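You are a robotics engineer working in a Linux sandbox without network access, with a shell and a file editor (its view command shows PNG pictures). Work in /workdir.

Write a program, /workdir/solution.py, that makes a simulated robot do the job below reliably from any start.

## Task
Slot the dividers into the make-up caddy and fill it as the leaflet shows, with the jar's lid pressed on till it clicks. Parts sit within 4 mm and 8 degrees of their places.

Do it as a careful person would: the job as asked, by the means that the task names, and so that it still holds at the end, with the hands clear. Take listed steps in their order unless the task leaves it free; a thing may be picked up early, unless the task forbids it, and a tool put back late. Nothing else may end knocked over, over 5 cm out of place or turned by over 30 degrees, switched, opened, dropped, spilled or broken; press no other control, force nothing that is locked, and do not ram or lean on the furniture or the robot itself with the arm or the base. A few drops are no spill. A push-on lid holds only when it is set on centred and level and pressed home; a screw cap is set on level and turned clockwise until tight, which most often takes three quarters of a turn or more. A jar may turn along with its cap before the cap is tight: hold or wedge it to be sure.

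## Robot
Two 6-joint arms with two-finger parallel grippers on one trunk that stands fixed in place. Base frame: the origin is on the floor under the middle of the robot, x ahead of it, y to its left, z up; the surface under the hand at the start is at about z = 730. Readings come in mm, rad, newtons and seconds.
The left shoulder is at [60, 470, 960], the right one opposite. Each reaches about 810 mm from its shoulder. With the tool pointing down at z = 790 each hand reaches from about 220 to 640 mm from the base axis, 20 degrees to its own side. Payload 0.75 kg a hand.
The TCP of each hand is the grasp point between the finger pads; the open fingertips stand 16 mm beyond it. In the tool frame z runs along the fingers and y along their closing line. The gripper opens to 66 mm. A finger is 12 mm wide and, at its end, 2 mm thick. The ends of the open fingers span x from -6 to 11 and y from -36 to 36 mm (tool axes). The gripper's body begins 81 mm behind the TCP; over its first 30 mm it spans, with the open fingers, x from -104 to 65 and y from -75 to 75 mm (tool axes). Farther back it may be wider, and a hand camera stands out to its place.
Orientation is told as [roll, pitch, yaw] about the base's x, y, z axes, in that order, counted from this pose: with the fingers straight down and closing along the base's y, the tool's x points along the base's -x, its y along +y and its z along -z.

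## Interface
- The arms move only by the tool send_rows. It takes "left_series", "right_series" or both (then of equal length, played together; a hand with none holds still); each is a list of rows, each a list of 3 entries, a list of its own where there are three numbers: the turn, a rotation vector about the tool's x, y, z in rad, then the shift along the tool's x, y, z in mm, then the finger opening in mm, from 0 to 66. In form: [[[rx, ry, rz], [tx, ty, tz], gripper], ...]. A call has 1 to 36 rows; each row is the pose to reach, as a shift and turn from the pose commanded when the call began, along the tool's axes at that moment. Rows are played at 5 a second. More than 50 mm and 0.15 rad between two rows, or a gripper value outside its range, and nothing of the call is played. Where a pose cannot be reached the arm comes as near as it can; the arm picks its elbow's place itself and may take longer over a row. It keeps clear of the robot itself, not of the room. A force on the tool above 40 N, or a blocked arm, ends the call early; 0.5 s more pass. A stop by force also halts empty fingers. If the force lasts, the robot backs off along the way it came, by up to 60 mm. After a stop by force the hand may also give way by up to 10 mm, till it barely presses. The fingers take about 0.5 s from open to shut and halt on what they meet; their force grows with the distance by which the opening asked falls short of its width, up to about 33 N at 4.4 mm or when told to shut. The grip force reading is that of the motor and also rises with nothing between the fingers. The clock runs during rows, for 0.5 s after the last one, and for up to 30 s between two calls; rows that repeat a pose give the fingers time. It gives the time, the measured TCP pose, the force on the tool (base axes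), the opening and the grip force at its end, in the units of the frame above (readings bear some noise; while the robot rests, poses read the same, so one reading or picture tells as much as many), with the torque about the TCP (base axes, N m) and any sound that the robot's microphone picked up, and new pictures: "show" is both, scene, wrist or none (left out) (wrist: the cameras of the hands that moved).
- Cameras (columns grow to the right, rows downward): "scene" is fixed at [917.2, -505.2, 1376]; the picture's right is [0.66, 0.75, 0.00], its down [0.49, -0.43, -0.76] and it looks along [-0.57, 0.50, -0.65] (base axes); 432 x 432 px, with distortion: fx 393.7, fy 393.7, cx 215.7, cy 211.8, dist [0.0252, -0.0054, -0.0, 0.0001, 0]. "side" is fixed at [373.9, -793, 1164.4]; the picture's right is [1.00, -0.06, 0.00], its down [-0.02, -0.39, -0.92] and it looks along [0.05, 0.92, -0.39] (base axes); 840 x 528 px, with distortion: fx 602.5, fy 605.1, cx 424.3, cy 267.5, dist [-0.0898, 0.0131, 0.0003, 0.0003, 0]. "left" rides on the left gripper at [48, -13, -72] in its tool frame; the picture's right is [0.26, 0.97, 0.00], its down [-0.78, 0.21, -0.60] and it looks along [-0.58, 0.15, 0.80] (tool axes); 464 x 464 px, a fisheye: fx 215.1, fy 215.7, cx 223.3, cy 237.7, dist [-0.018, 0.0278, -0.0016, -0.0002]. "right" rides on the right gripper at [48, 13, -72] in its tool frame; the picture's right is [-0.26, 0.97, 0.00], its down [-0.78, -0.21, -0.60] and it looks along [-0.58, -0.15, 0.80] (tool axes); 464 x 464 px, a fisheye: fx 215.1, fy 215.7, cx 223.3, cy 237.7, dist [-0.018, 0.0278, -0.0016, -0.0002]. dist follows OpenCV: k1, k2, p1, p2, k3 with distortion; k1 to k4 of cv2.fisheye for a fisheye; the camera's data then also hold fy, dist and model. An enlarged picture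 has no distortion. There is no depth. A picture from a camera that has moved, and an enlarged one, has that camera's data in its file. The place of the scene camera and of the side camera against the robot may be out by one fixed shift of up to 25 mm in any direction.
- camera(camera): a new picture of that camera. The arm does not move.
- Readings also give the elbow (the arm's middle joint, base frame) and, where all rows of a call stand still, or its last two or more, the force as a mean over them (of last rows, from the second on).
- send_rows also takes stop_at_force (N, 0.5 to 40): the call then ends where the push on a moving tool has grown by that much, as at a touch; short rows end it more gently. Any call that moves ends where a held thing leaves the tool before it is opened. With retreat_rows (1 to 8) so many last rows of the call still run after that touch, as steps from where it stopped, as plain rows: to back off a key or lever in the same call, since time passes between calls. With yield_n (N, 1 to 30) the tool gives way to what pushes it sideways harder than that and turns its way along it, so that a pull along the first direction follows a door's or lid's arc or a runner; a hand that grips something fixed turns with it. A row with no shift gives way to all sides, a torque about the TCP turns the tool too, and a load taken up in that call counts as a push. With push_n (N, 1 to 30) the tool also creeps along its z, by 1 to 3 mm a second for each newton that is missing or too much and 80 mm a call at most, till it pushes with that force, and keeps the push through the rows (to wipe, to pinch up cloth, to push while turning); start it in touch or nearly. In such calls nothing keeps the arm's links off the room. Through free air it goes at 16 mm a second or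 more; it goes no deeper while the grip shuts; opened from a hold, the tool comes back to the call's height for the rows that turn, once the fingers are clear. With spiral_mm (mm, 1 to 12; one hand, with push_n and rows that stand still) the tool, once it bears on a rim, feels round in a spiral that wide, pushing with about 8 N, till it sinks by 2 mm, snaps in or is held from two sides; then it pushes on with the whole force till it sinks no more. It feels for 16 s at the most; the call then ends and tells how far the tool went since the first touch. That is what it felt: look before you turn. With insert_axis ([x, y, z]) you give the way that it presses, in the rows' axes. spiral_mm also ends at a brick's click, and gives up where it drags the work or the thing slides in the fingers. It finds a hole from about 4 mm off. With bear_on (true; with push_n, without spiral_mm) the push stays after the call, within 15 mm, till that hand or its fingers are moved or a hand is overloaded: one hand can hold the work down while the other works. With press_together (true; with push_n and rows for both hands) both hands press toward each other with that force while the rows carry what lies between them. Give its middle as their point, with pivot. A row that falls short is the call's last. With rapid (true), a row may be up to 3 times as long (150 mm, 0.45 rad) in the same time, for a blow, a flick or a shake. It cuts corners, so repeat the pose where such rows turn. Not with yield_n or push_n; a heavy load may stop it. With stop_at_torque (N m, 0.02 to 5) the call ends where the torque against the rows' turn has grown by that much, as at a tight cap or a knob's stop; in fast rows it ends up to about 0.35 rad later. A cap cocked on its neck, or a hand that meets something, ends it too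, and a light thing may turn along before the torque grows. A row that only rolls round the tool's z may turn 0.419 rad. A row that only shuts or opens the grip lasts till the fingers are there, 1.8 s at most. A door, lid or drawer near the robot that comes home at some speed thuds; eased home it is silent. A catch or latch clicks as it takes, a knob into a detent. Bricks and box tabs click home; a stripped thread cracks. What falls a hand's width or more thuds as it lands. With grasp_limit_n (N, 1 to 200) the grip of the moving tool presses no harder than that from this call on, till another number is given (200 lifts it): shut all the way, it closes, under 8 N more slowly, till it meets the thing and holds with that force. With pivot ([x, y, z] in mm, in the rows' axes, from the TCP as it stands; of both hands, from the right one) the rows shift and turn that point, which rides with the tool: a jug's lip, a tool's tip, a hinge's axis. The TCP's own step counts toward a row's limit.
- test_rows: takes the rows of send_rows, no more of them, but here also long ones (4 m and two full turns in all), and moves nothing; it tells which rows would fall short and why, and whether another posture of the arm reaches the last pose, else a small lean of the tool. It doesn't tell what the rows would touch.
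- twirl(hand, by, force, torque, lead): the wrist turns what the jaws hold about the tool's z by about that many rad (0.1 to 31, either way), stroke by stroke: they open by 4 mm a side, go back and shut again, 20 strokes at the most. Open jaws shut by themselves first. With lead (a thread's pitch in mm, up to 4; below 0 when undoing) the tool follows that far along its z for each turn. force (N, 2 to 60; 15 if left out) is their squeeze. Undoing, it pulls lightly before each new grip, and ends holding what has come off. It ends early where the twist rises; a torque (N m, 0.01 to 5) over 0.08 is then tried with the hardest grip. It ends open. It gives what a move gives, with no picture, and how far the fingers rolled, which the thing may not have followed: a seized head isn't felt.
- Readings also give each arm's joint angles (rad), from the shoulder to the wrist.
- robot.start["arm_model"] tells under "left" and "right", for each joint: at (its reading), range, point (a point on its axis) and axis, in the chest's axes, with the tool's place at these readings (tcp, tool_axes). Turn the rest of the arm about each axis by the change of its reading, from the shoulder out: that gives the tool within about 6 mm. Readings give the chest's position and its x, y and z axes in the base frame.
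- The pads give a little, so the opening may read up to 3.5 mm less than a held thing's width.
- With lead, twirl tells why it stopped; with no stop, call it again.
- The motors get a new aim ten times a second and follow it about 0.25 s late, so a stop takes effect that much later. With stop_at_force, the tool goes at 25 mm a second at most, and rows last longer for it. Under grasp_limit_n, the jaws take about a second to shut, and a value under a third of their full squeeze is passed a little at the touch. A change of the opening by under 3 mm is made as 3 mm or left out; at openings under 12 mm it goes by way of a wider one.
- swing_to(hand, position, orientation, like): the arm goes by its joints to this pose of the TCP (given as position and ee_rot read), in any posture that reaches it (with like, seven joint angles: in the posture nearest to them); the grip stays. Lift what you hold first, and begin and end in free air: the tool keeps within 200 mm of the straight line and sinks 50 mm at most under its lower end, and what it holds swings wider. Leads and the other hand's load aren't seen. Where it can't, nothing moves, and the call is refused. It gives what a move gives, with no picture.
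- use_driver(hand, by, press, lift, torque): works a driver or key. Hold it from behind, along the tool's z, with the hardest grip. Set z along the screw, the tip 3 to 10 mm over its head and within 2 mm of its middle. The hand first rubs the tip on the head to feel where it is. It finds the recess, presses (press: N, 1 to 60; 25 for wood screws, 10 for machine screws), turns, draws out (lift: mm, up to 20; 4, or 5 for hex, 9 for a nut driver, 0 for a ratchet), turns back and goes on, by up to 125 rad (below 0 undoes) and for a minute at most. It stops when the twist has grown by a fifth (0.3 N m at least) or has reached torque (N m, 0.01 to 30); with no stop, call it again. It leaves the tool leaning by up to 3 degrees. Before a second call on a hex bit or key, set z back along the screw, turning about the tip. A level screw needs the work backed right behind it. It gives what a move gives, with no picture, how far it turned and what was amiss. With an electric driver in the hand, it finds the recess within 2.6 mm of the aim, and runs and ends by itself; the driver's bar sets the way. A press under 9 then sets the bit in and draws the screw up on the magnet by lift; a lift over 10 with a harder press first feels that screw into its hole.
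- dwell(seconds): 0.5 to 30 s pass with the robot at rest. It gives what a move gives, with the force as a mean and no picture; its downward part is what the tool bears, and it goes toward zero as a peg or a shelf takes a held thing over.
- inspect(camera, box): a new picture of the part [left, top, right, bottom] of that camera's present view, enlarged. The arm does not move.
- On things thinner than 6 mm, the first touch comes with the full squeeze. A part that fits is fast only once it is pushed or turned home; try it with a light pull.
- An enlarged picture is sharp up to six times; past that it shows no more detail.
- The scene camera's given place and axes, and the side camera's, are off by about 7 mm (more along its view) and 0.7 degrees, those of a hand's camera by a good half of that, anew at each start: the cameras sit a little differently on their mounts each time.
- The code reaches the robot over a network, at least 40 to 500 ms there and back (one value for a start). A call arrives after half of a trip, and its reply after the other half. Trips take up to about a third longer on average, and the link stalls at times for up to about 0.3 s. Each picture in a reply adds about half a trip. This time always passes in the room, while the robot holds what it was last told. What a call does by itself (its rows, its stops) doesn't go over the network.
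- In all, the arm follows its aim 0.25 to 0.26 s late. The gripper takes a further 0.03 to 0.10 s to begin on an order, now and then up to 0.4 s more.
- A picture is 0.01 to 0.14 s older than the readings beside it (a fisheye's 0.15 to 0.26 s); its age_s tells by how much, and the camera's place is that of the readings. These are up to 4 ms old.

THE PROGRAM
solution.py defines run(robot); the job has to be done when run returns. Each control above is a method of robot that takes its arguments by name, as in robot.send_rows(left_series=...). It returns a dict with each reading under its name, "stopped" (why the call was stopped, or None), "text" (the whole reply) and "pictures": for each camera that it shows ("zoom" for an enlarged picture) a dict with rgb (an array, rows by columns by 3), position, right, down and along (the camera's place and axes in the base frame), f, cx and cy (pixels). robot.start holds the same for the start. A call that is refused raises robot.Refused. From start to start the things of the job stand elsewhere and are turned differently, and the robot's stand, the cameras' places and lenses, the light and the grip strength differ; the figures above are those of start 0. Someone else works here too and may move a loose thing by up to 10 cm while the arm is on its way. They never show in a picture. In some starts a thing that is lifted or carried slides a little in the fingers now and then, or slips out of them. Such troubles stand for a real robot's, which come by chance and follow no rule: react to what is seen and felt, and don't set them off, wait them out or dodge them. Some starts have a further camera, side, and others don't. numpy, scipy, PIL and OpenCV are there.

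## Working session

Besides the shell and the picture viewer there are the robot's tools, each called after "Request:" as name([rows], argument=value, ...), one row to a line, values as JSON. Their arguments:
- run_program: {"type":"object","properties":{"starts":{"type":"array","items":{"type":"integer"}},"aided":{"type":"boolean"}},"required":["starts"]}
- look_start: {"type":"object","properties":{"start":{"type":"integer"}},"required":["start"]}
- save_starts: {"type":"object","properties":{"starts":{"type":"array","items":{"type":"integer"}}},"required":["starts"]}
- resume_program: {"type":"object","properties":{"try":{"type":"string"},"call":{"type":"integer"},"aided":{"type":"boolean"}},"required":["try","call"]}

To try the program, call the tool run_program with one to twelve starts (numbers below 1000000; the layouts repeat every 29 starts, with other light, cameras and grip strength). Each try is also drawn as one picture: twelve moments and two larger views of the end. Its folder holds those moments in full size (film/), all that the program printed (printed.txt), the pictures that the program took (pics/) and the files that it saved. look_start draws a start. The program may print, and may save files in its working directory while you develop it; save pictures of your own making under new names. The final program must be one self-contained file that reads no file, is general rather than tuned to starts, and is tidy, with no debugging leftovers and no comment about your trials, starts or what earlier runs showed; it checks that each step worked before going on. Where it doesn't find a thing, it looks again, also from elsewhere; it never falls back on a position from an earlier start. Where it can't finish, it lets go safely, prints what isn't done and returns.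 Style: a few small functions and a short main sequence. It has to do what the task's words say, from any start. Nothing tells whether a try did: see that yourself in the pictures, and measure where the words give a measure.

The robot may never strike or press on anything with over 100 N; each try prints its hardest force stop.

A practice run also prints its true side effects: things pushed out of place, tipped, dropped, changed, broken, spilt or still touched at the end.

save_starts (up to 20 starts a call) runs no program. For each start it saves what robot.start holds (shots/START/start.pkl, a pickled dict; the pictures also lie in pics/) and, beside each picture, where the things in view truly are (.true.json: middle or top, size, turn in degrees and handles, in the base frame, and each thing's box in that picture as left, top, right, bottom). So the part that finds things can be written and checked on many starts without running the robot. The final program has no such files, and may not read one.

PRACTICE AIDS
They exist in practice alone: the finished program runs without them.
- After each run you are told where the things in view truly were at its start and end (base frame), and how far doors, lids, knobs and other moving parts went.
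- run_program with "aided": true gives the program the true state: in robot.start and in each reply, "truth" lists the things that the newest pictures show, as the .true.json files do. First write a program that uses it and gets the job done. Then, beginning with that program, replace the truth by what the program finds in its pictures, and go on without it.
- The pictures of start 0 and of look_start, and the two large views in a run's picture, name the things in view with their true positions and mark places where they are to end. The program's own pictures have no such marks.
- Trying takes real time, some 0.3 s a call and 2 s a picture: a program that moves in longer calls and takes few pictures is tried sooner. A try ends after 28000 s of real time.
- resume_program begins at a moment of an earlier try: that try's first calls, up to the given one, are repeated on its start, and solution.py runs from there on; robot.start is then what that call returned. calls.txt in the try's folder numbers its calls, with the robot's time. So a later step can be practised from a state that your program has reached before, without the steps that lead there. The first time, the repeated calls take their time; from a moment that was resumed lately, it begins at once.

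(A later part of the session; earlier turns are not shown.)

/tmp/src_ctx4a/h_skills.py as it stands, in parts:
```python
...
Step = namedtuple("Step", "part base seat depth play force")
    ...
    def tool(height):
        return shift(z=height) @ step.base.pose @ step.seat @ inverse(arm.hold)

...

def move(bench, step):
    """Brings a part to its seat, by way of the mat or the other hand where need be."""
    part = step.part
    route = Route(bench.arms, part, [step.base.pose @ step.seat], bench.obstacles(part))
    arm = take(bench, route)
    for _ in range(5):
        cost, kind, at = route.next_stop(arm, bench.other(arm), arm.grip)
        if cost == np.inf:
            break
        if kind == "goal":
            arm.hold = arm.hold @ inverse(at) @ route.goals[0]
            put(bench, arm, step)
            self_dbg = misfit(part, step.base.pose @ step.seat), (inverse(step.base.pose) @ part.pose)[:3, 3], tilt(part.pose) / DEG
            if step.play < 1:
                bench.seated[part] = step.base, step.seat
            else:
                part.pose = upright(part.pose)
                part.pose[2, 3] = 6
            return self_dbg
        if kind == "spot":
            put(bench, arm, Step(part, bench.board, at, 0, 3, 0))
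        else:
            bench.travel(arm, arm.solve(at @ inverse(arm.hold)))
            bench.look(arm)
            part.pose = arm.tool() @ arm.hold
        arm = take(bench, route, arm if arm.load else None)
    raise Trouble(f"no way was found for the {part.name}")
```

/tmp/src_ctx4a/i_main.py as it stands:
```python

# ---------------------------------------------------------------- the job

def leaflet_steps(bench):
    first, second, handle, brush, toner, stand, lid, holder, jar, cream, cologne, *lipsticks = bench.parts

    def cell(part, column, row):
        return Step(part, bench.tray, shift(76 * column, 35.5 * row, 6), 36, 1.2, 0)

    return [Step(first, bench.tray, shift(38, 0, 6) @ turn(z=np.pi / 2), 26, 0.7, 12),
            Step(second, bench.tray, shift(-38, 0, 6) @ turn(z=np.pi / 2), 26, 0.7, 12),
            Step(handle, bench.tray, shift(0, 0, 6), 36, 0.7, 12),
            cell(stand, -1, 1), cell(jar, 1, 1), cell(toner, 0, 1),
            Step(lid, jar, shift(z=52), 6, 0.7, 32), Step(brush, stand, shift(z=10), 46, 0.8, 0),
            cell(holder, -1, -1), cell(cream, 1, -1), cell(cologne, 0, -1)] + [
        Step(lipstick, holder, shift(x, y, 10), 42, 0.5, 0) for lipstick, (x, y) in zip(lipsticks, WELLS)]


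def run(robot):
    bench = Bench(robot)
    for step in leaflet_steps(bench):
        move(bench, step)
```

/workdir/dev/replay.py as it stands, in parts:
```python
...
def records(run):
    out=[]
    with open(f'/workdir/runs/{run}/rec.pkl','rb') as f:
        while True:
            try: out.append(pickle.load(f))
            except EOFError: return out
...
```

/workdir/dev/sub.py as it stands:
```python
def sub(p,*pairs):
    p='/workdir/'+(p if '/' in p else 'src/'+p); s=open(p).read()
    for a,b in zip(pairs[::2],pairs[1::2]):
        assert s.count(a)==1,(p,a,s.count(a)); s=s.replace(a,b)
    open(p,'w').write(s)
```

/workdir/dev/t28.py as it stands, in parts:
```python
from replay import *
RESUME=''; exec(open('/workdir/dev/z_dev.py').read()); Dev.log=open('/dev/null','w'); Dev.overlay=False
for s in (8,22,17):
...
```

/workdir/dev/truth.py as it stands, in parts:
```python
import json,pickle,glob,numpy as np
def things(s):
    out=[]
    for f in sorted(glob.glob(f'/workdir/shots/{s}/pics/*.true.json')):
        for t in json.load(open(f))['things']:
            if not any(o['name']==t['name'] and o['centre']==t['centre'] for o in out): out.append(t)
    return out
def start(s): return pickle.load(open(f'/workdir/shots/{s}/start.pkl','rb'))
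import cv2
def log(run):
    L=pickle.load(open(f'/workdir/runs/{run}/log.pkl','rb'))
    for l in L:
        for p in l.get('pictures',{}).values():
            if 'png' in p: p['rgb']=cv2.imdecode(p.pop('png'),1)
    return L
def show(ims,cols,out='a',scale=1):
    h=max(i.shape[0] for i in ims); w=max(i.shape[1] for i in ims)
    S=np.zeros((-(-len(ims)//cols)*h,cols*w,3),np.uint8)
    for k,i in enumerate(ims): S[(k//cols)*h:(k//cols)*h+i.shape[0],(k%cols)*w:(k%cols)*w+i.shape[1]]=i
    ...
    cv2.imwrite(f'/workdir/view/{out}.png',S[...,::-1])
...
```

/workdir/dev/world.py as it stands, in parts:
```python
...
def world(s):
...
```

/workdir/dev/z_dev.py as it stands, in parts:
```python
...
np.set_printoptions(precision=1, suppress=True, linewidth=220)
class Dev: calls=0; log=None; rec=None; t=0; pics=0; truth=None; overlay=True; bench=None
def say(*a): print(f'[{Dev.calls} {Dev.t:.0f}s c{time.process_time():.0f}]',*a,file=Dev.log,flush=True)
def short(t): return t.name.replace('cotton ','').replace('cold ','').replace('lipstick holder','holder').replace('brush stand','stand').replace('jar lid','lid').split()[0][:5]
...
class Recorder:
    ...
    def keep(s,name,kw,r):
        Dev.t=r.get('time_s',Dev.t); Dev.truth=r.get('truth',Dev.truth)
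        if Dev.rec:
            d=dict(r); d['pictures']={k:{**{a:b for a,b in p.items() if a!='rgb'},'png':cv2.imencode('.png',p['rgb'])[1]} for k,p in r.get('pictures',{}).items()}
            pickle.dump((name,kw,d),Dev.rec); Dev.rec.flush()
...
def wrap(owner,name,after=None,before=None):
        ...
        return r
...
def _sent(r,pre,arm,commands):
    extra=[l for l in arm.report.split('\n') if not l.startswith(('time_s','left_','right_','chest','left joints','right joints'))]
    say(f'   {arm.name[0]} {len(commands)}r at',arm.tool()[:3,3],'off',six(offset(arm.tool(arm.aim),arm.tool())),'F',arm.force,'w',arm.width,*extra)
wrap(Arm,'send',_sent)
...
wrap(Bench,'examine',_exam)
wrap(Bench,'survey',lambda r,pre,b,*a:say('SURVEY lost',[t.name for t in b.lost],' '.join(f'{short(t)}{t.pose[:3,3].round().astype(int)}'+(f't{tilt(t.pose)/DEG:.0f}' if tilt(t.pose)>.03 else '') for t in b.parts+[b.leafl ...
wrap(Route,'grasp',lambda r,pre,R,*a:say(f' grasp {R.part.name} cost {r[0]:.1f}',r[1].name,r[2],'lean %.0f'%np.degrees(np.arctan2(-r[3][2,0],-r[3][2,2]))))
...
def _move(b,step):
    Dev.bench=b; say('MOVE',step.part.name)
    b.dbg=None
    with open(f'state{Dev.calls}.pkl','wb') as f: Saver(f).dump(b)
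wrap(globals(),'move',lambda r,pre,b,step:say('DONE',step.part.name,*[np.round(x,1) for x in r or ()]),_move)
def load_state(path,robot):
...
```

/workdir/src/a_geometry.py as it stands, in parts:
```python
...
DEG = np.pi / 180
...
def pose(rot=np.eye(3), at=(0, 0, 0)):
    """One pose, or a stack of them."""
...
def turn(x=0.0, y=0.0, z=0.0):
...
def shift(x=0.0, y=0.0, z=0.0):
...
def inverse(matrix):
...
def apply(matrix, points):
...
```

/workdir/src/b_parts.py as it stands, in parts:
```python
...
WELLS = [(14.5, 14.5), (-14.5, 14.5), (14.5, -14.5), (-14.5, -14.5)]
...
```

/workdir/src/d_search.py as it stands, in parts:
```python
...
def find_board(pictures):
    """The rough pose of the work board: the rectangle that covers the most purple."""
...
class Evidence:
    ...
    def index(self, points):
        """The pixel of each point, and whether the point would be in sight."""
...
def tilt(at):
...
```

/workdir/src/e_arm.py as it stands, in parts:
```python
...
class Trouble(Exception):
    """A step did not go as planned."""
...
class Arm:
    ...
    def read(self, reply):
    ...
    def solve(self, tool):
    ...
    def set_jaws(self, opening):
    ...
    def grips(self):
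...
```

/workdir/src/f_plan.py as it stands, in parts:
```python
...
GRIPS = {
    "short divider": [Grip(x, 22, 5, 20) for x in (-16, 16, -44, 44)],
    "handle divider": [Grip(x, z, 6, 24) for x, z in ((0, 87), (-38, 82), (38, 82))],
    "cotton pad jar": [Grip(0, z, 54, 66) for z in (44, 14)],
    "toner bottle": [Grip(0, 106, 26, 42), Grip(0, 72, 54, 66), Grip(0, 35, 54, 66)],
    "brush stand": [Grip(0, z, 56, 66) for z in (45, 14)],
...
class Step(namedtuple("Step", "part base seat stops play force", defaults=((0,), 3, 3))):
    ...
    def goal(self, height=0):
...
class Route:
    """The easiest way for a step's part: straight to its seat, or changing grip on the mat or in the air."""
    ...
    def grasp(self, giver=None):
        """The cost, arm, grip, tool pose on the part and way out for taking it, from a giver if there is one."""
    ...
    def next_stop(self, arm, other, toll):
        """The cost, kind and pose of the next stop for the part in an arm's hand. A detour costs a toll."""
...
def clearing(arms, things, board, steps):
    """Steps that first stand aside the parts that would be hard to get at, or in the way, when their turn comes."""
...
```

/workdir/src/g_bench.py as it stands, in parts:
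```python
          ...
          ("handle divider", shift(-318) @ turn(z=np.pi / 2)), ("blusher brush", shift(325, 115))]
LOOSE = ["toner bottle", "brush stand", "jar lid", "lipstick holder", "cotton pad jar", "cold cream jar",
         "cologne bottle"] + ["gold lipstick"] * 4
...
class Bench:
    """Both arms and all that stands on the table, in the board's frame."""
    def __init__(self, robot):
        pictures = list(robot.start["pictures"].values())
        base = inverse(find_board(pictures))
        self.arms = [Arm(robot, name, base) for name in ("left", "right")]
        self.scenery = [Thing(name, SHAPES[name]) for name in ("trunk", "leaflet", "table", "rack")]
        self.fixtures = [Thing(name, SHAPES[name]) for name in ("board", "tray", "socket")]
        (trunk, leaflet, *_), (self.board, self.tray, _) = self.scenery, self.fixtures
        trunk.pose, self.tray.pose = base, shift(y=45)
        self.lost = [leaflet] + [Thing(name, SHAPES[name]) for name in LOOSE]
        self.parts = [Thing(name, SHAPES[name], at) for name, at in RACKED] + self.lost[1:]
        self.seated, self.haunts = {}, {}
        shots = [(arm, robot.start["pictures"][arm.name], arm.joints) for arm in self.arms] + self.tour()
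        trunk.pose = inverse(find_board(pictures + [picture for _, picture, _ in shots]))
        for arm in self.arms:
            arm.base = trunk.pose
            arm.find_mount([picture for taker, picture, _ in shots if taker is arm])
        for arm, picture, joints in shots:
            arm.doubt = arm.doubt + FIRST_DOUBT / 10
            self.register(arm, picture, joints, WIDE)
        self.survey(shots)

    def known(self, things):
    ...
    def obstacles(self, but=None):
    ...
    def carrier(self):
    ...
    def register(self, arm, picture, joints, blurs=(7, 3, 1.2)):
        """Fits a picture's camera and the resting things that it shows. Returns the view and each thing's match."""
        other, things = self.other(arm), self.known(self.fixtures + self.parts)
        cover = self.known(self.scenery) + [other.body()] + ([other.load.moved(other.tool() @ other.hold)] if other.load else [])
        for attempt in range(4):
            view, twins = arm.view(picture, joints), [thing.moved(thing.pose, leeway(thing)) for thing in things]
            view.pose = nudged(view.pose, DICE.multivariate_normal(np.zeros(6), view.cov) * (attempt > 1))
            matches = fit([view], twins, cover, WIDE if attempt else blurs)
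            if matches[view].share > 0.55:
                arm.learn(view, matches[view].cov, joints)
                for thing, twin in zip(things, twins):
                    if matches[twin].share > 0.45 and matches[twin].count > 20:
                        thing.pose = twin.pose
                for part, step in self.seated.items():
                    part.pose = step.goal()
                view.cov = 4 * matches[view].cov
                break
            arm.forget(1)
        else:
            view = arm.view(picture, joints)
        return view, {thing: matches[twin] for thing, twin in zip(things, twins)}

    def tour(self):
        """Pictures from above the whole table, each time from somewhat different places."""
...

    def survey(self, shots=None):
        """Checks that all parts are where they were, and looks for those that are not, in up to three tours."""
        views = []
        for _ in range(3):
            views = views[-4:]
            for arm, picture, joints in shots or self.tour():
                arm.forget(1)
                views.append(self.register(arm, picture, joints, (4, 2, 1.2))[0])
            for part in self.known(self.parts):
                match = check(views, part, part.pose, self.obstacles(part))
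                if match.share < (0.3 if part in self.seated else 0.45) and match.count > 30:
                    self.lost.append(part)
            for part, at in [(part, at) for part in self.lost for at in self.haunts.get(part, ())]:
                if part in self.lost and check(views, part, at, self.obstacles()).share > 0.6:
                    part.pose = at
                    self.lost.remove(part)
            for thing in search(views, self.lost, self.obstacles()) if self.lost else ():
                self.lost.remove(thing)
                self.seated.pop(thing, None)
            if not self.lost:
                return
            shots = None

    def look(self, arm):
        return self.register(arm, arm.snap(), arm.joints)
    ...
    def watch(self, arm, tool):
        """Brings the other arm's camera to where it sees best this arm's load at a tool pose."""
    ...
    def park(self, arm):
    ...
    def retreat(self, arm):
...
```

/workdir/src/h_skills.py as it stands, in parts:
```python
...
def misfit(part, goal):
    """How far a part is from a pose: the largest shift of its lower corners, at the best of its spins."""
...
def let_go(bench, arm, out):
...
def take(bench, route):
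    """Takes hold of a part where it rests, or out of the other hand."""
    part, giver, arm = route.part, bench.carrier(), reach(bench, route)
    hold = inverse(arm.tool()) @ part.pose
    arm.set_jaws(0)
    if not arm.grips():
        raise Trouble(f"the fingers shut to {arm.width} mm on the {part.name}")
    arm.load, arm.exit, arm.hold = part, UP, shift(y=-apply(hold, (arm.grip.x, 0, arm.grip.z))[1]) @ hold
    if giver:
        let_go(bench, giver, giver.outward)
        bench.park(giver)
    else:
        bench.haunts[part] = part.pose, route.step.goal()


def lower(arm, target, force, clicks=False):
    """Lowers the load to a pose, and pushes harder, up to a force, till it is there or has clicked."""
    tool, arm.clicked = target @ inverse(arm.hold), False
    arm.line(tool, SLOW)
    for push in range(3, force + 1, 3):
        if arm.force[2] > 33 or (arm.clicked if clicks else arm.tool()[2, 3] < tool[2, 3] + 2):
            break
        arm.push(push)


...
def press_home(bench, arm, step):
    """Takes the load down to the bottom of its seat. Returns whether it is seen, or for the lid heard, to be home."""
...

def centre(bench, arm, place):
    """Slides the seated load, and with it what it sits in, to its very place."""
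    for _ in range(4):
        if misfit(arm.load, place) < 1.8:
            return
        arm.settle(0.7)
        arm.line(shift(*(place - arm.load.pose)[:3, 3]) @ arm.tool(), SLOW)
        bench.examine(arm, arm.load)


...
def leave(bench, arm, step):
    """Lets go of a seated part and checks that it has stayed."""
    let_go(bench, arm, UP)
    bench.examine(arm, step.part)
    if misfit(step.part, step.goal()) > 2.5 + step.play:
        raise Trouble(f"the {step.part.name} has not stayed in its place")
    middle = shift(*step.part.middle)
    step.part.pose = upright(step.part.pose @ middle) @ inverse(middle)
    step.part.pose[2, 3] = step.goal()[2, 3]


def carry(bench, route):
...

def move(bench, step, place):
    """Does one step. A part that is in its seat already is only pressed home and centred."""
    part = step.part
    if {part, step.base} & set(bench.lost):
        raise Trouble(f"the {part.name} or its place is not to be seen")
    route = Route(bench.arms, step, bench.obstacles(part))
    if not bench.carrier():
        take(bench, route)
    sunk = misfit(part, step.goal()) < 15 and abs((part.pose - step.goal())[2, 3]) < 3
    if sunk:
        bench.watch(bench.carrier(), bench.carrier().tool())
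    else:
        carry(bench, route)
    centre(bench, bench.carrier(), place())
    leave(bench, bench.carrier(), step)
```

```bash
cd /workdir; python - <<'E'
import sys; sys.path.insert(0,'dev')
from sub import sub
s=open('src/h_skills.py').read(); s=s[:s.index('def move(bench')]+'''def move(bench, step):
    """Does one step. A part that is in its seat already is only pressed home and centred."""
    part = step.part
    if part in bench.lost or step.base in bench.lost:
        raise Trouble(f"the {part.name} or its place is not to be seen")
    route = Route(bench.arms, step, bench.obstacles(part))
    if not bench.carrier():
        take(bench, route)
    sunk = misfit(part, step.goal()) < 15 and abs((part.pose - step.goal())[2, 3]) < 3
    if sunk:
        bench.watch(bench.carrier(), bench.carrier().tool())
    if not (sunk and press_home(bench, bench.carrier(), step)):
        carry(bench, route)
    centre(bench, bench.carrier(), step)
    leave(bench, bench.carrier(), step)


def take_stock(bench):
    """Notes what the hands still hold, gets them clear, and looks over the table."""
    for arm in sorted((arm for arm in bench.arms if arm.grip), key=lambda arm: bool(arm.load)):
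        arm.set_jaws(arm.opening)
        if arm.load and not arm.grips():
            bench.lost.append(arm.load)
            arm.load = None
        if arm.opening == 0 and not arm.load:
            arm.set_jaws(arm.grip.opening)
        bench.retreat(arm)
    bench.survey()
'''
open('src/h_skills.py','w').write(s)
sub('h_skills.py','''def centre(bench, arm, place):
    """Slides the seated load, and with it what it sits in, to its very place."""
    for _ in range(4):
''','''def centre(bench, arm, step):
    """Slides the seated load, and with it what it sits in, to its very place."""
    for _ in range(4):
        place = bench.seated[step.base].goal() @ step.seat if step.base in bench.seated else step.goal()
''','''    tool, arm.clicked = target @ inverse(arm.hold), False
''','''    tool = target @ inverse(arm.hold)
''','''    if giver:
        let_go(bench, giver, giver.outward)
''','''    arm.clicked = False
    bench.seated.pop(part, None)
    if giver:
        let_go(bench, giver, giver.outward)
''','''    step.part.pose[2, 3] = step.goal()[2, 3]
''','''    step.part.pose[2, 3] = step.goal()[2, 3]
    bench.seated[step.part] = step
''','''    if not bench.carrier():
        take(bench, route)
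''','''    if not bench.carrier():
        take(bench, route)
    part.pose = bench.carrier().tool() @ bench.carrier().hold
''')
sub('g_bench.py','''        pictures = list(robot.start["pictures"].values())
        base = inverse(find_board(pictures))
''','''        self.pictures = robot.start["pictures"]
        base = inverse(find_board(self.pictures.values()))
''','''        (trunk, leaflet, *_), (self.board, self.tray, _) = self.scenery, self.fixtures
        trunk.pose, self.tray.pose = base, shift(y=45)
''','''        (self.trunk, leaflet, *_), (self.board, self.tray, _) = self.scenery, self.fixtures
        self.trunk.pose, self.tray.pose = base, shift(y=45)
''','''        shots = [(arm, robot.start["pictures"][arm.name], arm.joints) for arm in self.arms] + self.tour()
        trunk.pose = inverse(find_board(pictures + [picture for _, picture, _ in shots]))
        for arm in self.arms:
            arm.base = trunk.pose
''','''        self.first_shots = [(arm, self.pictures[arm.name], arm.joints) for arm in self.arms]

    def calibrate(self, shots):
        """Finds the board, the cameras' mounts and the arms' errors for the first time."""
        self.trunk.pose = inverse(find_board([*self.pictures.values()] + [picture for _, picture, _ in shots]))
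        for arm in self.arms:
            arm.base = self.trunk.pose
''','''        self.survey(shots)
''','','''    def survey(self, shots=None):''','''    def survey(self):''','''            views = views[-4:]
            for arm, picture, joints in shots or self.tour():
''','''            views, shots = views[-4:], self.first_shots + self.tour()
            if self.first_shots:
                self.first_shots = []
                self.calibrate(shots)
            for arm, picture, joints in shots:
''','''                return
            shots = None
''','''                return
''','''                    part.pose = step.goal()
''','''                    part.pose = step.goal() if step.play < 1 else part.pose
''')
open('src/i_main.py','w').write('''

# ---------------------------------------------------------------- the job

def leaflet_steps(bench):
    first, second, handle, brush, toner, stand, lid, holder, jar, cream, cologne, *lipsticks = bench.parts

    def groove(part, side):
        return Step(part, bench.tray, shift(38 * side, 0, 6) @ turn(z=np.pi / 2), (26, 20, 10), 0.7, 12)

    def cell(part, column, row):
        return Step(part, bench.tray, shift(76 * column, 35.5 * row, 6), (36, 28, 8), 1.2)

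    return [groove(first, 1), groove(second, -1),
            Step(handle, bench.tray, shift(z=6), (36, 29, 22, 12), 0.7, 12),
            cell(stand, -1, 1), cell(jar, 1, 1), cell(toner, 0, 1),
            Step(lid, jar, shift(z=52.5), (6,), 0.7, 45), Step(brush, stand, shift(z=14), (42, 36, 18), 0.8),
            cell(holder, -1, -1), cell(cream, 1, -1), cell(cologne, 0, -1)] + [
        Step(lipstick, holder, shift(x, y, 26), (26, 20, 10), 0.6, 6) for lipstick, (x, y) in zip(lipsticks, WELLS)]


def undone(bench, steps):
    return [step for step in steps
            if bench.seated.get(step.part) is not step or step.part in bench.lost or misfit(step.part, step.goal()) > 3.4]


def plan(bench, steps):
    things = bench.obstacles()
    in_sight = [step for step in steps if step.part in things and step.base in things]
    return clearing(bench.arms, things, bench.board, in_sight) + steps


def give_up(bench, steps):
    """Puts back what a hand still holds, and tells what is not done."""
    with suppress(Trouble):
        take_stock(bench)
        if bench.carrier():
            part = bench.carrier().load
            move(bench, Step(part, bench.board, bench.haunts[part][0], (36, 28, 8)))
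        for arm in bench.arms:
            bench.park(arm)
    print("Not done:", ", ".join(step.part.name for step in undone(bench, steps)) or "the last check")


def run(robot):
    bench = Bench(robot)
    steps, queue = leaflet_steps(bench), []
    for _ in range(PASSES):
        try:
            take_stock(bench)
            queue = queue if bench.carrier() else plan(bench, undone(bench, steps))
            if not queue:
                print("The caddy is complete.")
                return
            while queue:
                move(bench, queue[0])
                queue.pop(0)
        except Trouble as trouble:
            print("Setback:", trouble)
    give_up(bench, steps)
'''.replace("def leaflet_steps","PASSES = 10\n\n\ndef leaflet_steps"))
sub('dev/z_dev.py',"""    extra=[l for l in arm.report.split""","""    extra=[l for l in Dev.text.split""",
"Dev.t=r.get('time_s',Dev.t);","Dev.text=r['text']; Dev.t=r.get('time_s',Dev.t);",
"'F',arm.force,","'F',np.array(arm.force),",
"b.parts+[b.leaflet]","b.parts+b.scenery[1:2]+[b.tray]",
"""wrap(globals(),'move',lambda r,pre,b,step:say('DONE',step.part.name,*[np.round(x,1) for x in r or ()]),_move)""",
"""wrap(globals(),'move',lambda r,pre,b,step:say('DONE',step.part.name,'in',step.base.name,(inverse(step.goal())@step.part.pose)[:3,3],'tray',b.tray.pose[:2,3]),_move)
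wrap(globals(),'check',lambda r,pre,v,t,at,k:say('  check',short(t),at[:3,3],f'{r.share:.2f}/{r.count}') if r.share<.65 else 0)
wrap(globals(),'enter',lambda r,pre,*a:say(' ENTER',r))
wrap(globals(),'press_home',lambda r,pre,*a:say(' HOME',r))
def _quiet(*a): Dev.quiet=True
def _planned(r,pre,*a): Dev.quiet=False; say('PLAN',*[short(s.part)+('^' if s.base.name=='board' else '') for s in r],Dev.costs); Dev.costs=''
wrap(globals(),'plan',_planned,_quiet)
def _diff(r,pre,arms,things,steps): Dev.costs+=f" {short(steps[-1].part)}{'^' if steps[-1].base.name=='board' else ''}:{r:.1f}"
wrap(globals(),'difficulty',_diff)
def _trouble(s,why): say('TROUBLE',why); Exception.__init__(s,why)
Trouble.__init__=_trouble""",
"def say(*a): print(","def say(*a): Dev.quiet or print(","class Dev: calls=0;","class Dev: quiet=False; costs=''; text=''; calls=0;",
"""    Dev.bench=b; say('MOVE',step.part.name)""","""    Dev.bench=b; say('MOVE',step.part.name,'to',step.base.name)""")
E
cat > dev/t21.py <<'E'
from world import *
class Stub: pass
def carry(arms,step,obst):
    p=step.part; o=''; R=Route(arms,step,obst); giver=None
    for leg in range(5):
        c,arm,grip,G,outd=R.grasp(giver); arm.hold=inverse(G); arm.grip=grip
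        if c==np.inf: return o+'FAIL',99
        if leg==0: c0=c
        lean=np.degrees(np.arctan2(-G[2,0],-G[2,2]))
        c2,kind,at=R.next_stop(arm,arms[arm is arms[0]],3*leg); p.pose=at
        o+=f'{arm.name[0]}{GRIPS[p.name].index(grip)}:{lean:.0f}'+(f'({c:.0f})' if c>4 else '')
        if c2==np.inf: return o+'STUCK',99
        if kind=='goal': return o+(f'<{c2:.0f}>' if c2>4 else ''),c0
        giver=arm if kind=='air' else None; o+='~' if giver else '_'
        arm.joints=arm.solve(p.pose@G); arm.width=grip.width
    return o+'LOOP',99
ORDER=os.environ.get('ORDER')
for s in map(int,sys.argv[1:]):
    Bi,fixed,parts=world(s); r=Stub(); r.start=truth.start(s); b=Bench(r); t0=time.time()
    for a in b.arms: a.base=Bi
    b.trunk.pose=Bi; b.scenery[1].pose=fixed[4].pose; b.lost=[]
    for p in b.parts:
        q=next((q for q in parts if q.name==p.name),None)
        if q: p.pose=q.pose; parts.remove(q)
        else: b.lost.append(p)
    steps=[x for x in leaflet_steps(b) if x.part not in b.lost]
    if ORDER: steps=[steps[int(c,16)] for c in ORDER if int(c,16)<len(steps)]
    out=[]; total=0; queue=plan(b,steps); t1=time.time()-t0
    for st in queue:
        o,c=carry(b.arms,st,b.obstacles(st.part)); st.part.pose=st.goal(); total+=c
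        if c>6 or st.base is b.board or '<' in o: out.append(st.part.name.replace('lipstick h','h').replace('brush s','s')[:3]+('^' if st.base is b.board else ' ')+o)
    print(s,f'{t1:.0f}s sum {total:.0f}',' | '.join(out),flush=True)
E
cd dev; (python t21.py $(seq 0 2 28) > /tmp/a.txt 2>&1 & python t21.py $(seq 1 2 28) > /tmp/b.txt 2>&1; wait); sort -n /tmp/a.txt /tmp/b.txt; python - <<'E'
from replay import *
R=records('011_start17'); print(R[-1][2]['text']); print(R[-3][2].keys(), R[-3][2]['text'][:300])
E
```

```text
0 7s sum 56 han l1:24(6) | cot r0:-24(10)<8> | blu r1:-56(7)~l0:72(6)
1 5s sum 37 
2 3s sum 46 blu r1:-64(7)~l0:-64(7)
3 5s sum 45 ton r2:-110(8)~l0:24
4 3s sum 47 blu r1:-64(7)~l0:72(7)
5 4s sum 51 sho l1:-16(7)~r0:48 | gol r3:-64(8)~l1:24
6 3s sum 45 blu r1:-56(7)~l0:72(6)
7 8s sum 83 gol^l3:-80(6)~r0:16 | sho l3:-16(8)~r0:48 | sho l2:24(11)<5> | han l1:24(7)~r0:64 | ton r1:110(9)~l0:56(5) | hol l0:64(8)<6> | gol r1:32(8)_l0:32
8 6s sum 52 gol^l0:32 | cot r0:-24(9)<7>
9 9s sum 148 gol^l0:16 | han l2:-32(7)~r0:40 | blu r1:-64(7)~l0:72(7) | gol FAIL
10 10s sum 144 gol^l0:16 | cot r0:16(6)<5> | gol FAIL
11 5s sum 43 sho l1:-16(7)~r0:40
12 17s sum 245 gol^l0:40 | sho l1:-16(7)~r0:48 | han l2:-8(6)~r0:48 | hol l0:16(6)<5> | gol FAIL | gol FAIL
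13 10s sum 155 gol^r0:40 | gol^r0:8 | sho l3:-16(7)~r1:40 | sho l3:0(7)~r0:48 | han l2:-40(6)<4> | hol l0:-24(8)<6> | gol FAIL
14 4s sum 48 blu r1:-56(7)~l0:72(6) | gol l1:-56(8)
15 4s sum 41 
16 4s sum 63 sho l1:-16(8)~r0:40 | sho l1:-32(8)~r0:32 | han l2:-32(6)~r0:32 | sta l0:32(8)_r0:32 | hol l0:72(8)<5>
17 4s sum 41 sho l1:-24(6)~r0:48
18 4s sum 47 ton r2:-125(7)~l0:24
19 7s sum 154 gol^l0:48 | gol^l0:24 | han l2:-32(6)~r0:32 | sta FAIL | hol l0:16(5)<4> | gol r1:24(7)_l0:32
20 3s sum 43 
21 4s sum 63 sta^l0:40 | gol^r0:48 | sho l1:-24(7)~r0:32 | sho l1:-32(7)~r0:40 | han l2:-24(6)~r0:40 | hol l0:64(8)<6>
22 2s sum 50 sho l1:-8(7)~r0:40 | cot r0:16(6)<5>
23 3s sum 39 
24 5s sum 48 gol^r0:16 | sho l1:-16(6)~r0:40 | hol l0:72(8)
25 3s sum 51 blu r1:-56(7)~l0:72(6)
26 4s sum 48 han l1:24(6) | gol r3:110(7)~l0:32
27 5s sum 45 gol l1:56(9)_l0:24
28 9s sum 47 gol l1:110(11)~r3:-140(6)~l1:24
time_s: 410.2
left_position: [309.9, 443.8, 1030.6]
left_ee_rot: [0.007, 0.038, 0.052]
left_force: [2.0, -0.4, 1.7]
left_ft_torque: [-0.06, 0.24, -0.02]
left_opening: 65.9
left_gripper_force: 0.1
left_joint angles: [0.103, -0.323, 0.0, 2.005, 0.0, 1.499, 0.155]
left_elbow: [20.9, 474.1, 1263.0]
right_position: [443.6, -221.1, 879.2]
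right_ee_rot: [0.005, -0.27, 0.553]
right_force: [-1.2, -1.3, -0.8]
right_ft_torque: [0.16, -0.12, -0.04]
right_opening: 0.0
right_gripper_force: 16.8
right_joint angles: [0.576, 0.307, 0.0, 1.81, 0.0, 0.754, 0.023]
right_elbow: [183.9, -390.1, 1228.3]
right joints allow a turn about the tool's z of: [2.967, -2.967]
chest position: [-0.0, 0.1, 960.0]
chest axes: [[1.0, 0.0, 0.0], [0.0, 1.0, 0.0], [0.0, 0.0, 1.0]]
stopped in row 6 (right hand): the held thing left the tool; the commanded pose is now the measured one
dict_keys(['stopped', 'text', 'taken', 'truth', 'pictures']) taken
```

```bash
cd /workdir/dev; cat > t29.py <<'E'
from world import *
import lab
d0=difficulty
def d(arms,things,steps):
    r=d0(arms,things,steps); l=steps[-1]
    if r>8 or l.base.name=='board': print('   ',l.part.name,l.part.pose[:3,3].round(),round(tilt(l.part.pose)/DEG),'base',apply(inverse(arms[0].base),l.part.pose[:3,3]).round(),l.base.name,l.seat[:2,3],round(r,1))
    return r
lab.difficulty=d
exec(open('t21.py').read())
E
python t29.py 9 10 12 13 19
```

```text
    gold lipstick [-45. 173. -10.] 0 base [646.  13. 730.] lipstick holder [ 14.5 -14.5] inf
    gold lipstick [-45. 173. -10.] 0 base [646.  13. 730.] board [-20. -80.] inf
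    gold lipstick [-173.  -23.    0.] 0 base [549. 227. 740.] board [-20. -80.] 1.3
    gold lipstick [-45. 173. -10.] 0 base [646.  13. 730.] lipstick holder [ 14.5 -14.5] inf
    gold lipstick [-45. 173. -10.] 0 base [646.  13. 730.] board [ 60. -80.] inf
9 10s sum 148 gol^l0:16 | han l2:-32(7)~r0:40 | blu r1:-64(7)~l0:72(7) | gol FAIL
    gold lipstick [ 49. 193.  -0.] 90 base [608. -23. 740.] lipstick holder [ 14.5 -14.5] inf
    gold lipstick [ 49. 193.  -0.] 90 base [608. -23. 740.] board [   0. -100.] inf
    gold lipstick [-150.  106.    0.] 0 base [528. 179. 740.] board [   0. -100.] 1.4
    gold lipstick [ 49. 193.  -0.] 90 base [608. -23. 740.] lipstick holder [ 14.5 -14.5] inf
    gold lipstick [ 49. 193.  -0.] 90 base [608. -23. 740.] board [ -80. -120.] inf
10 9s sum 144 gol^l0:16 | cot r0:16(6)<5> | gol FAIL
    gold lipstick [ 48. 194.  -0.] 90 base [ 628. -108.  740.] lipstick holder [14.5 14.5] inf
    gold lipstick [ 48. 194.  -0.] 90 base [ 628. -108.  740.] board [ -60. -120.] inf
    gold lipstick [-104.  176.  -10.] 0 base [623.  45. 730.] board [ -60. -120.] 3.6
    gold lipstick [ 48. 194.  -0.] 90 base [ 628. -108.  740.] lipstick holder [14.5 14.5] inf
    gold lipstick [-218.  194.   -0.] 90 base [651. 157. 740.] board [ 260. -100.] inf
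    gold lipstick [ 48. 194.  -0.] 90 base [ 628. -108.  740.] lipstick holder [14.5 14.5] inf
    gold lipstick [ 48. 194.  -0.] 90 base [ 628. -108.  740.] board [ 260. -100.] inf
    gold lipstick [-218.  194.   -0.] 90 base [651. 157. 740.] lipstick holder [-14.5 -14.5] inf
    gold lipstick [-218.  194.   -0.] 90 base [651. 157. 740.] board [ 260. -100.] inf
    gold lipstick [-218.  194.   -0.] 90 base [651. 157. 740.] board [ 260. -100.] inf
12 14s sum 245 gol^l0:40 | sho l1:-16(7)~r0:32 | han l2:-8(6)~r0:56 | hol l0:16(6)<5> | gol FAIL | gol FAIL
    gold lipstick [ 88. 203.   0.] 90 base [ 647. -169.  740.] lipstick holder [-14.5  14.5] inf
    gold lipstick [ 88. 203.   0.] 90 base [ 647. -169.  740.] board [-100. -120.] inf
    gold lipstick [-48. 147.   0.] 0 base [597. -30. 740.] board [-100. -120.] 2.7
    gold lipstick [ 88. 203.   0.] 90 base [ 647. -169.  740.] lipstick holder [-14.5  14.5] inf
    gold lipstick [ -11. -171.  -10.] 0 base [278. -51. 730.] board [  0. -80.] 1.3
    gold lipstick [ 88. 203.   0.] 90 base [ 647. -169.  740.] lipstick holder [-14.5  14.5] inf
    gold lipstick [ 88. 203.   0.] 90 base [ 647. -169.  740.] board [-180. -120.] inf
13 9s sum 155 gol^r0:40 | gol^r0:8 | sho l3:-16(7)~r0:24 | sho l3:0(7)~r0:48 | han l2:-40(6)<4> | hol l0:-24(8)<6> | gol FAIL
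    brush stand [-191.  167.   -3.] 16 base [679.  56. 737.] tray [-76.   35.5] inf
    brush stand [-191.  167.   -3.] 16 base [679.  56. 737.] board [   0. -100.] inf
    gold lipstick [-264.  136.    0.] 0 base [692. 135. 740.] board [   0. -100.] 3.4
    brush stand [-191.  167.   -3.] 16 base [679.  56. 737.] tray [-76.   35.5] inf
    gold lipstick [-169.   37.    0.] 0 base [558. 108. 740.] board [ -80. -120.] 1.7
    brush stand [-191.  167.   -3.] 16 base [679.  56. 737.] tray [-76.   35.5] inf
    brush stand [-191.  167.   -3.] 16 base [679.  56. 737.] board [-160. -120.] inf
19 8s sum 152 gol^l0:48 | gol^l0:24 | han l2:-32(6)~r0:32 | sta FAIL | hol l0:16(5)<4> | gol r0:40(6)<5>
```

```bash
cd /workdir/dev; cat > t30.py <<'E'
from world import *
ims=[]
for s,h in ((9,'left'),(10,'left'),(12,'left'),(12,'right'),(13,'right'),(19,'left')):
    ims.append(truth.start(s)['pictures'][h]['rgb'])
truth.show(ims,3)
print(truth.start(0)['arm_model']['left'])
E
python t30.py
```

```text
{'at': [0.90076, 0.26965, 0.00017, 1.24233, -0.0007, 1.64288, 0.89815], 'range': [[-3.05433, 3.05433], [-1.81514, 1.22173], [0.0, 0.0], [0.03491, 3.10669], [-3.05433, 3.05433], [-1.8326, 2.19911], [-3.05433, 3.05433]], 'point': [[60.0, 470.0, -48.0], [60.0, 470.0, 0.0], [60.0, 470.0, 0.0], [145.3, 362.4, 273.3], [269.3, 205.9, 285.1], [331.3, 127.7, 290.9], [330.5, 128.8, 186.2]], 'axis': [[0.0, 0.0, -1.0], [0.7838, 0.6211, 0.0], [0.0, 0.0, 0.0], [0.7838, 0.6211, 0.0], [-0.62, 0.7824, -0.0588], [0.7837, 0.6211, 0.0007], [0.0077, -0.0108, 0.9999]], 'slides': [False, False, False, False, False, False, False], 'tcp': [329.8, 129.8, 91.2], 'tool_axes': [[-1.0, 0.0017, 0.0069], [0.0018, 0.9999, 0.0108], [-0.0069, 0.0108, -0.9999]]}
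```

View /workdir/view/a.png

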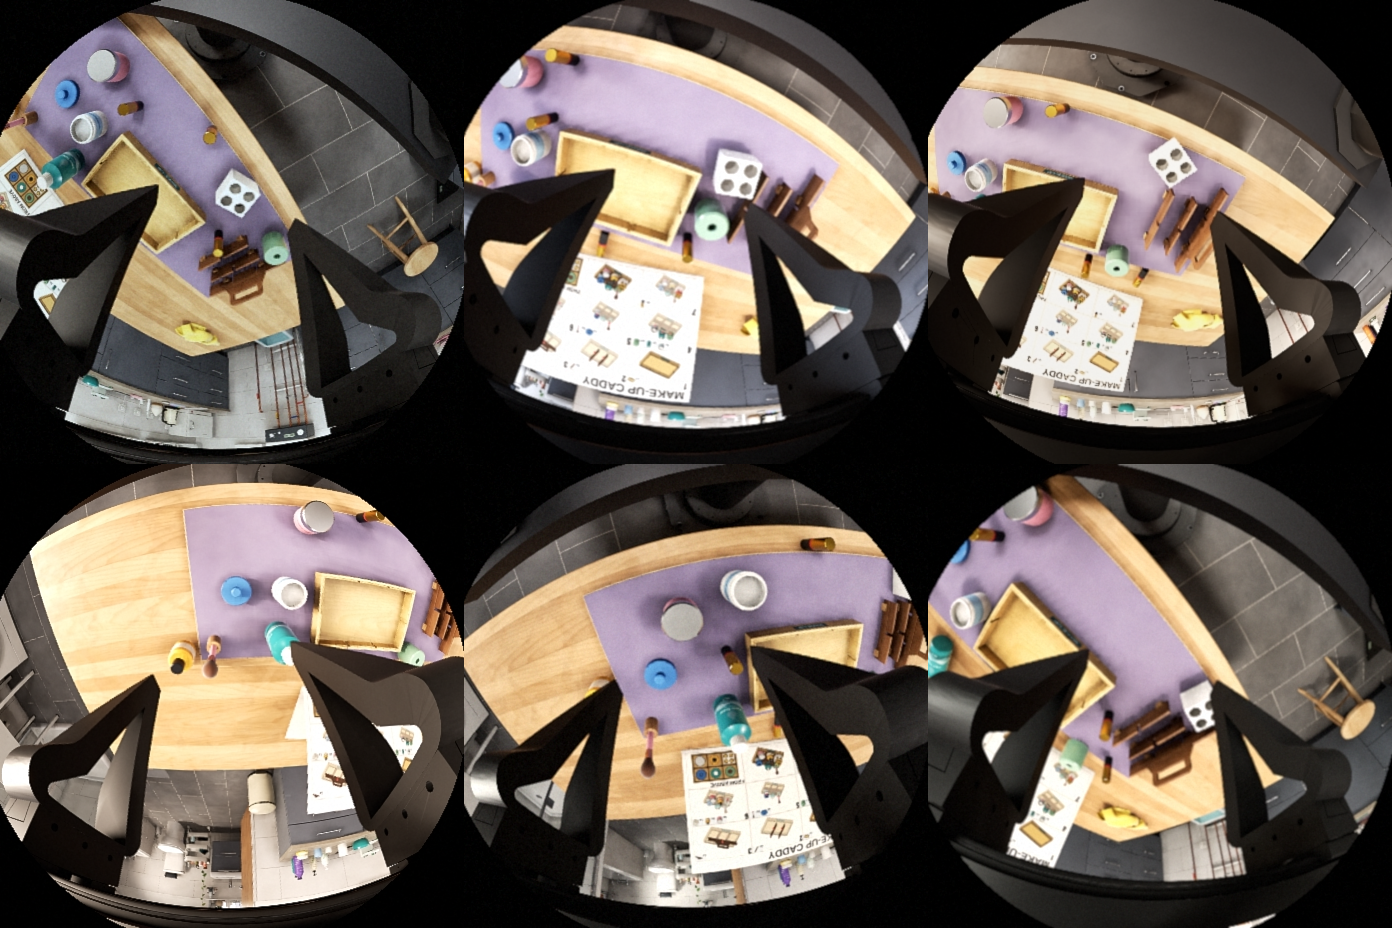

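```bash
cd /workdir && ls src dev && wc -l src/*.py
```

```text
dev:
build.sh
cal_0.pkl
exp1.py
exp2.py
exp3.py
exp4.py
exp5.py
exp_base.py
fake.py
kin.py
lab.py
lag.pkl
layouts.py
lg.sh
mosaic.pkl
ov.py
pic.py
replay.py
sheet.py
side0.npy
side0_zooms.pkl
sub.py
t1.py
t10.py
t11.py
t12.py
t13.py
t14.py
t15.py
t16.py
t17.py
t18.py
t19.py
t2.py
t20.py
t21.py
t22.py
t23.py
t24.py
t25.py
t26.py
t27.py
t28.py
t29.py
t3.py
t30.py
t4.py
t5.py
t6.py
t7.py
t8.py
t9.py
truth.py
world.py
z_dev.py

src:
a_geometry.py
b_parts.py
c_vision.py
d_search.py
e_arm.py
f_plan.py
g_bench.py
h_skills.py
i_main.py
  251 src/a_geometry.py
   59 src/b_parts.py
  150 src/c_vision.py
  183 src/d_search.py
  198 src/e_arm.py
  206 src/f_plan.py
  190 src/g_bench.py
  205 src/h_skills.py
   63 src/i_main.py
 1505 total
```

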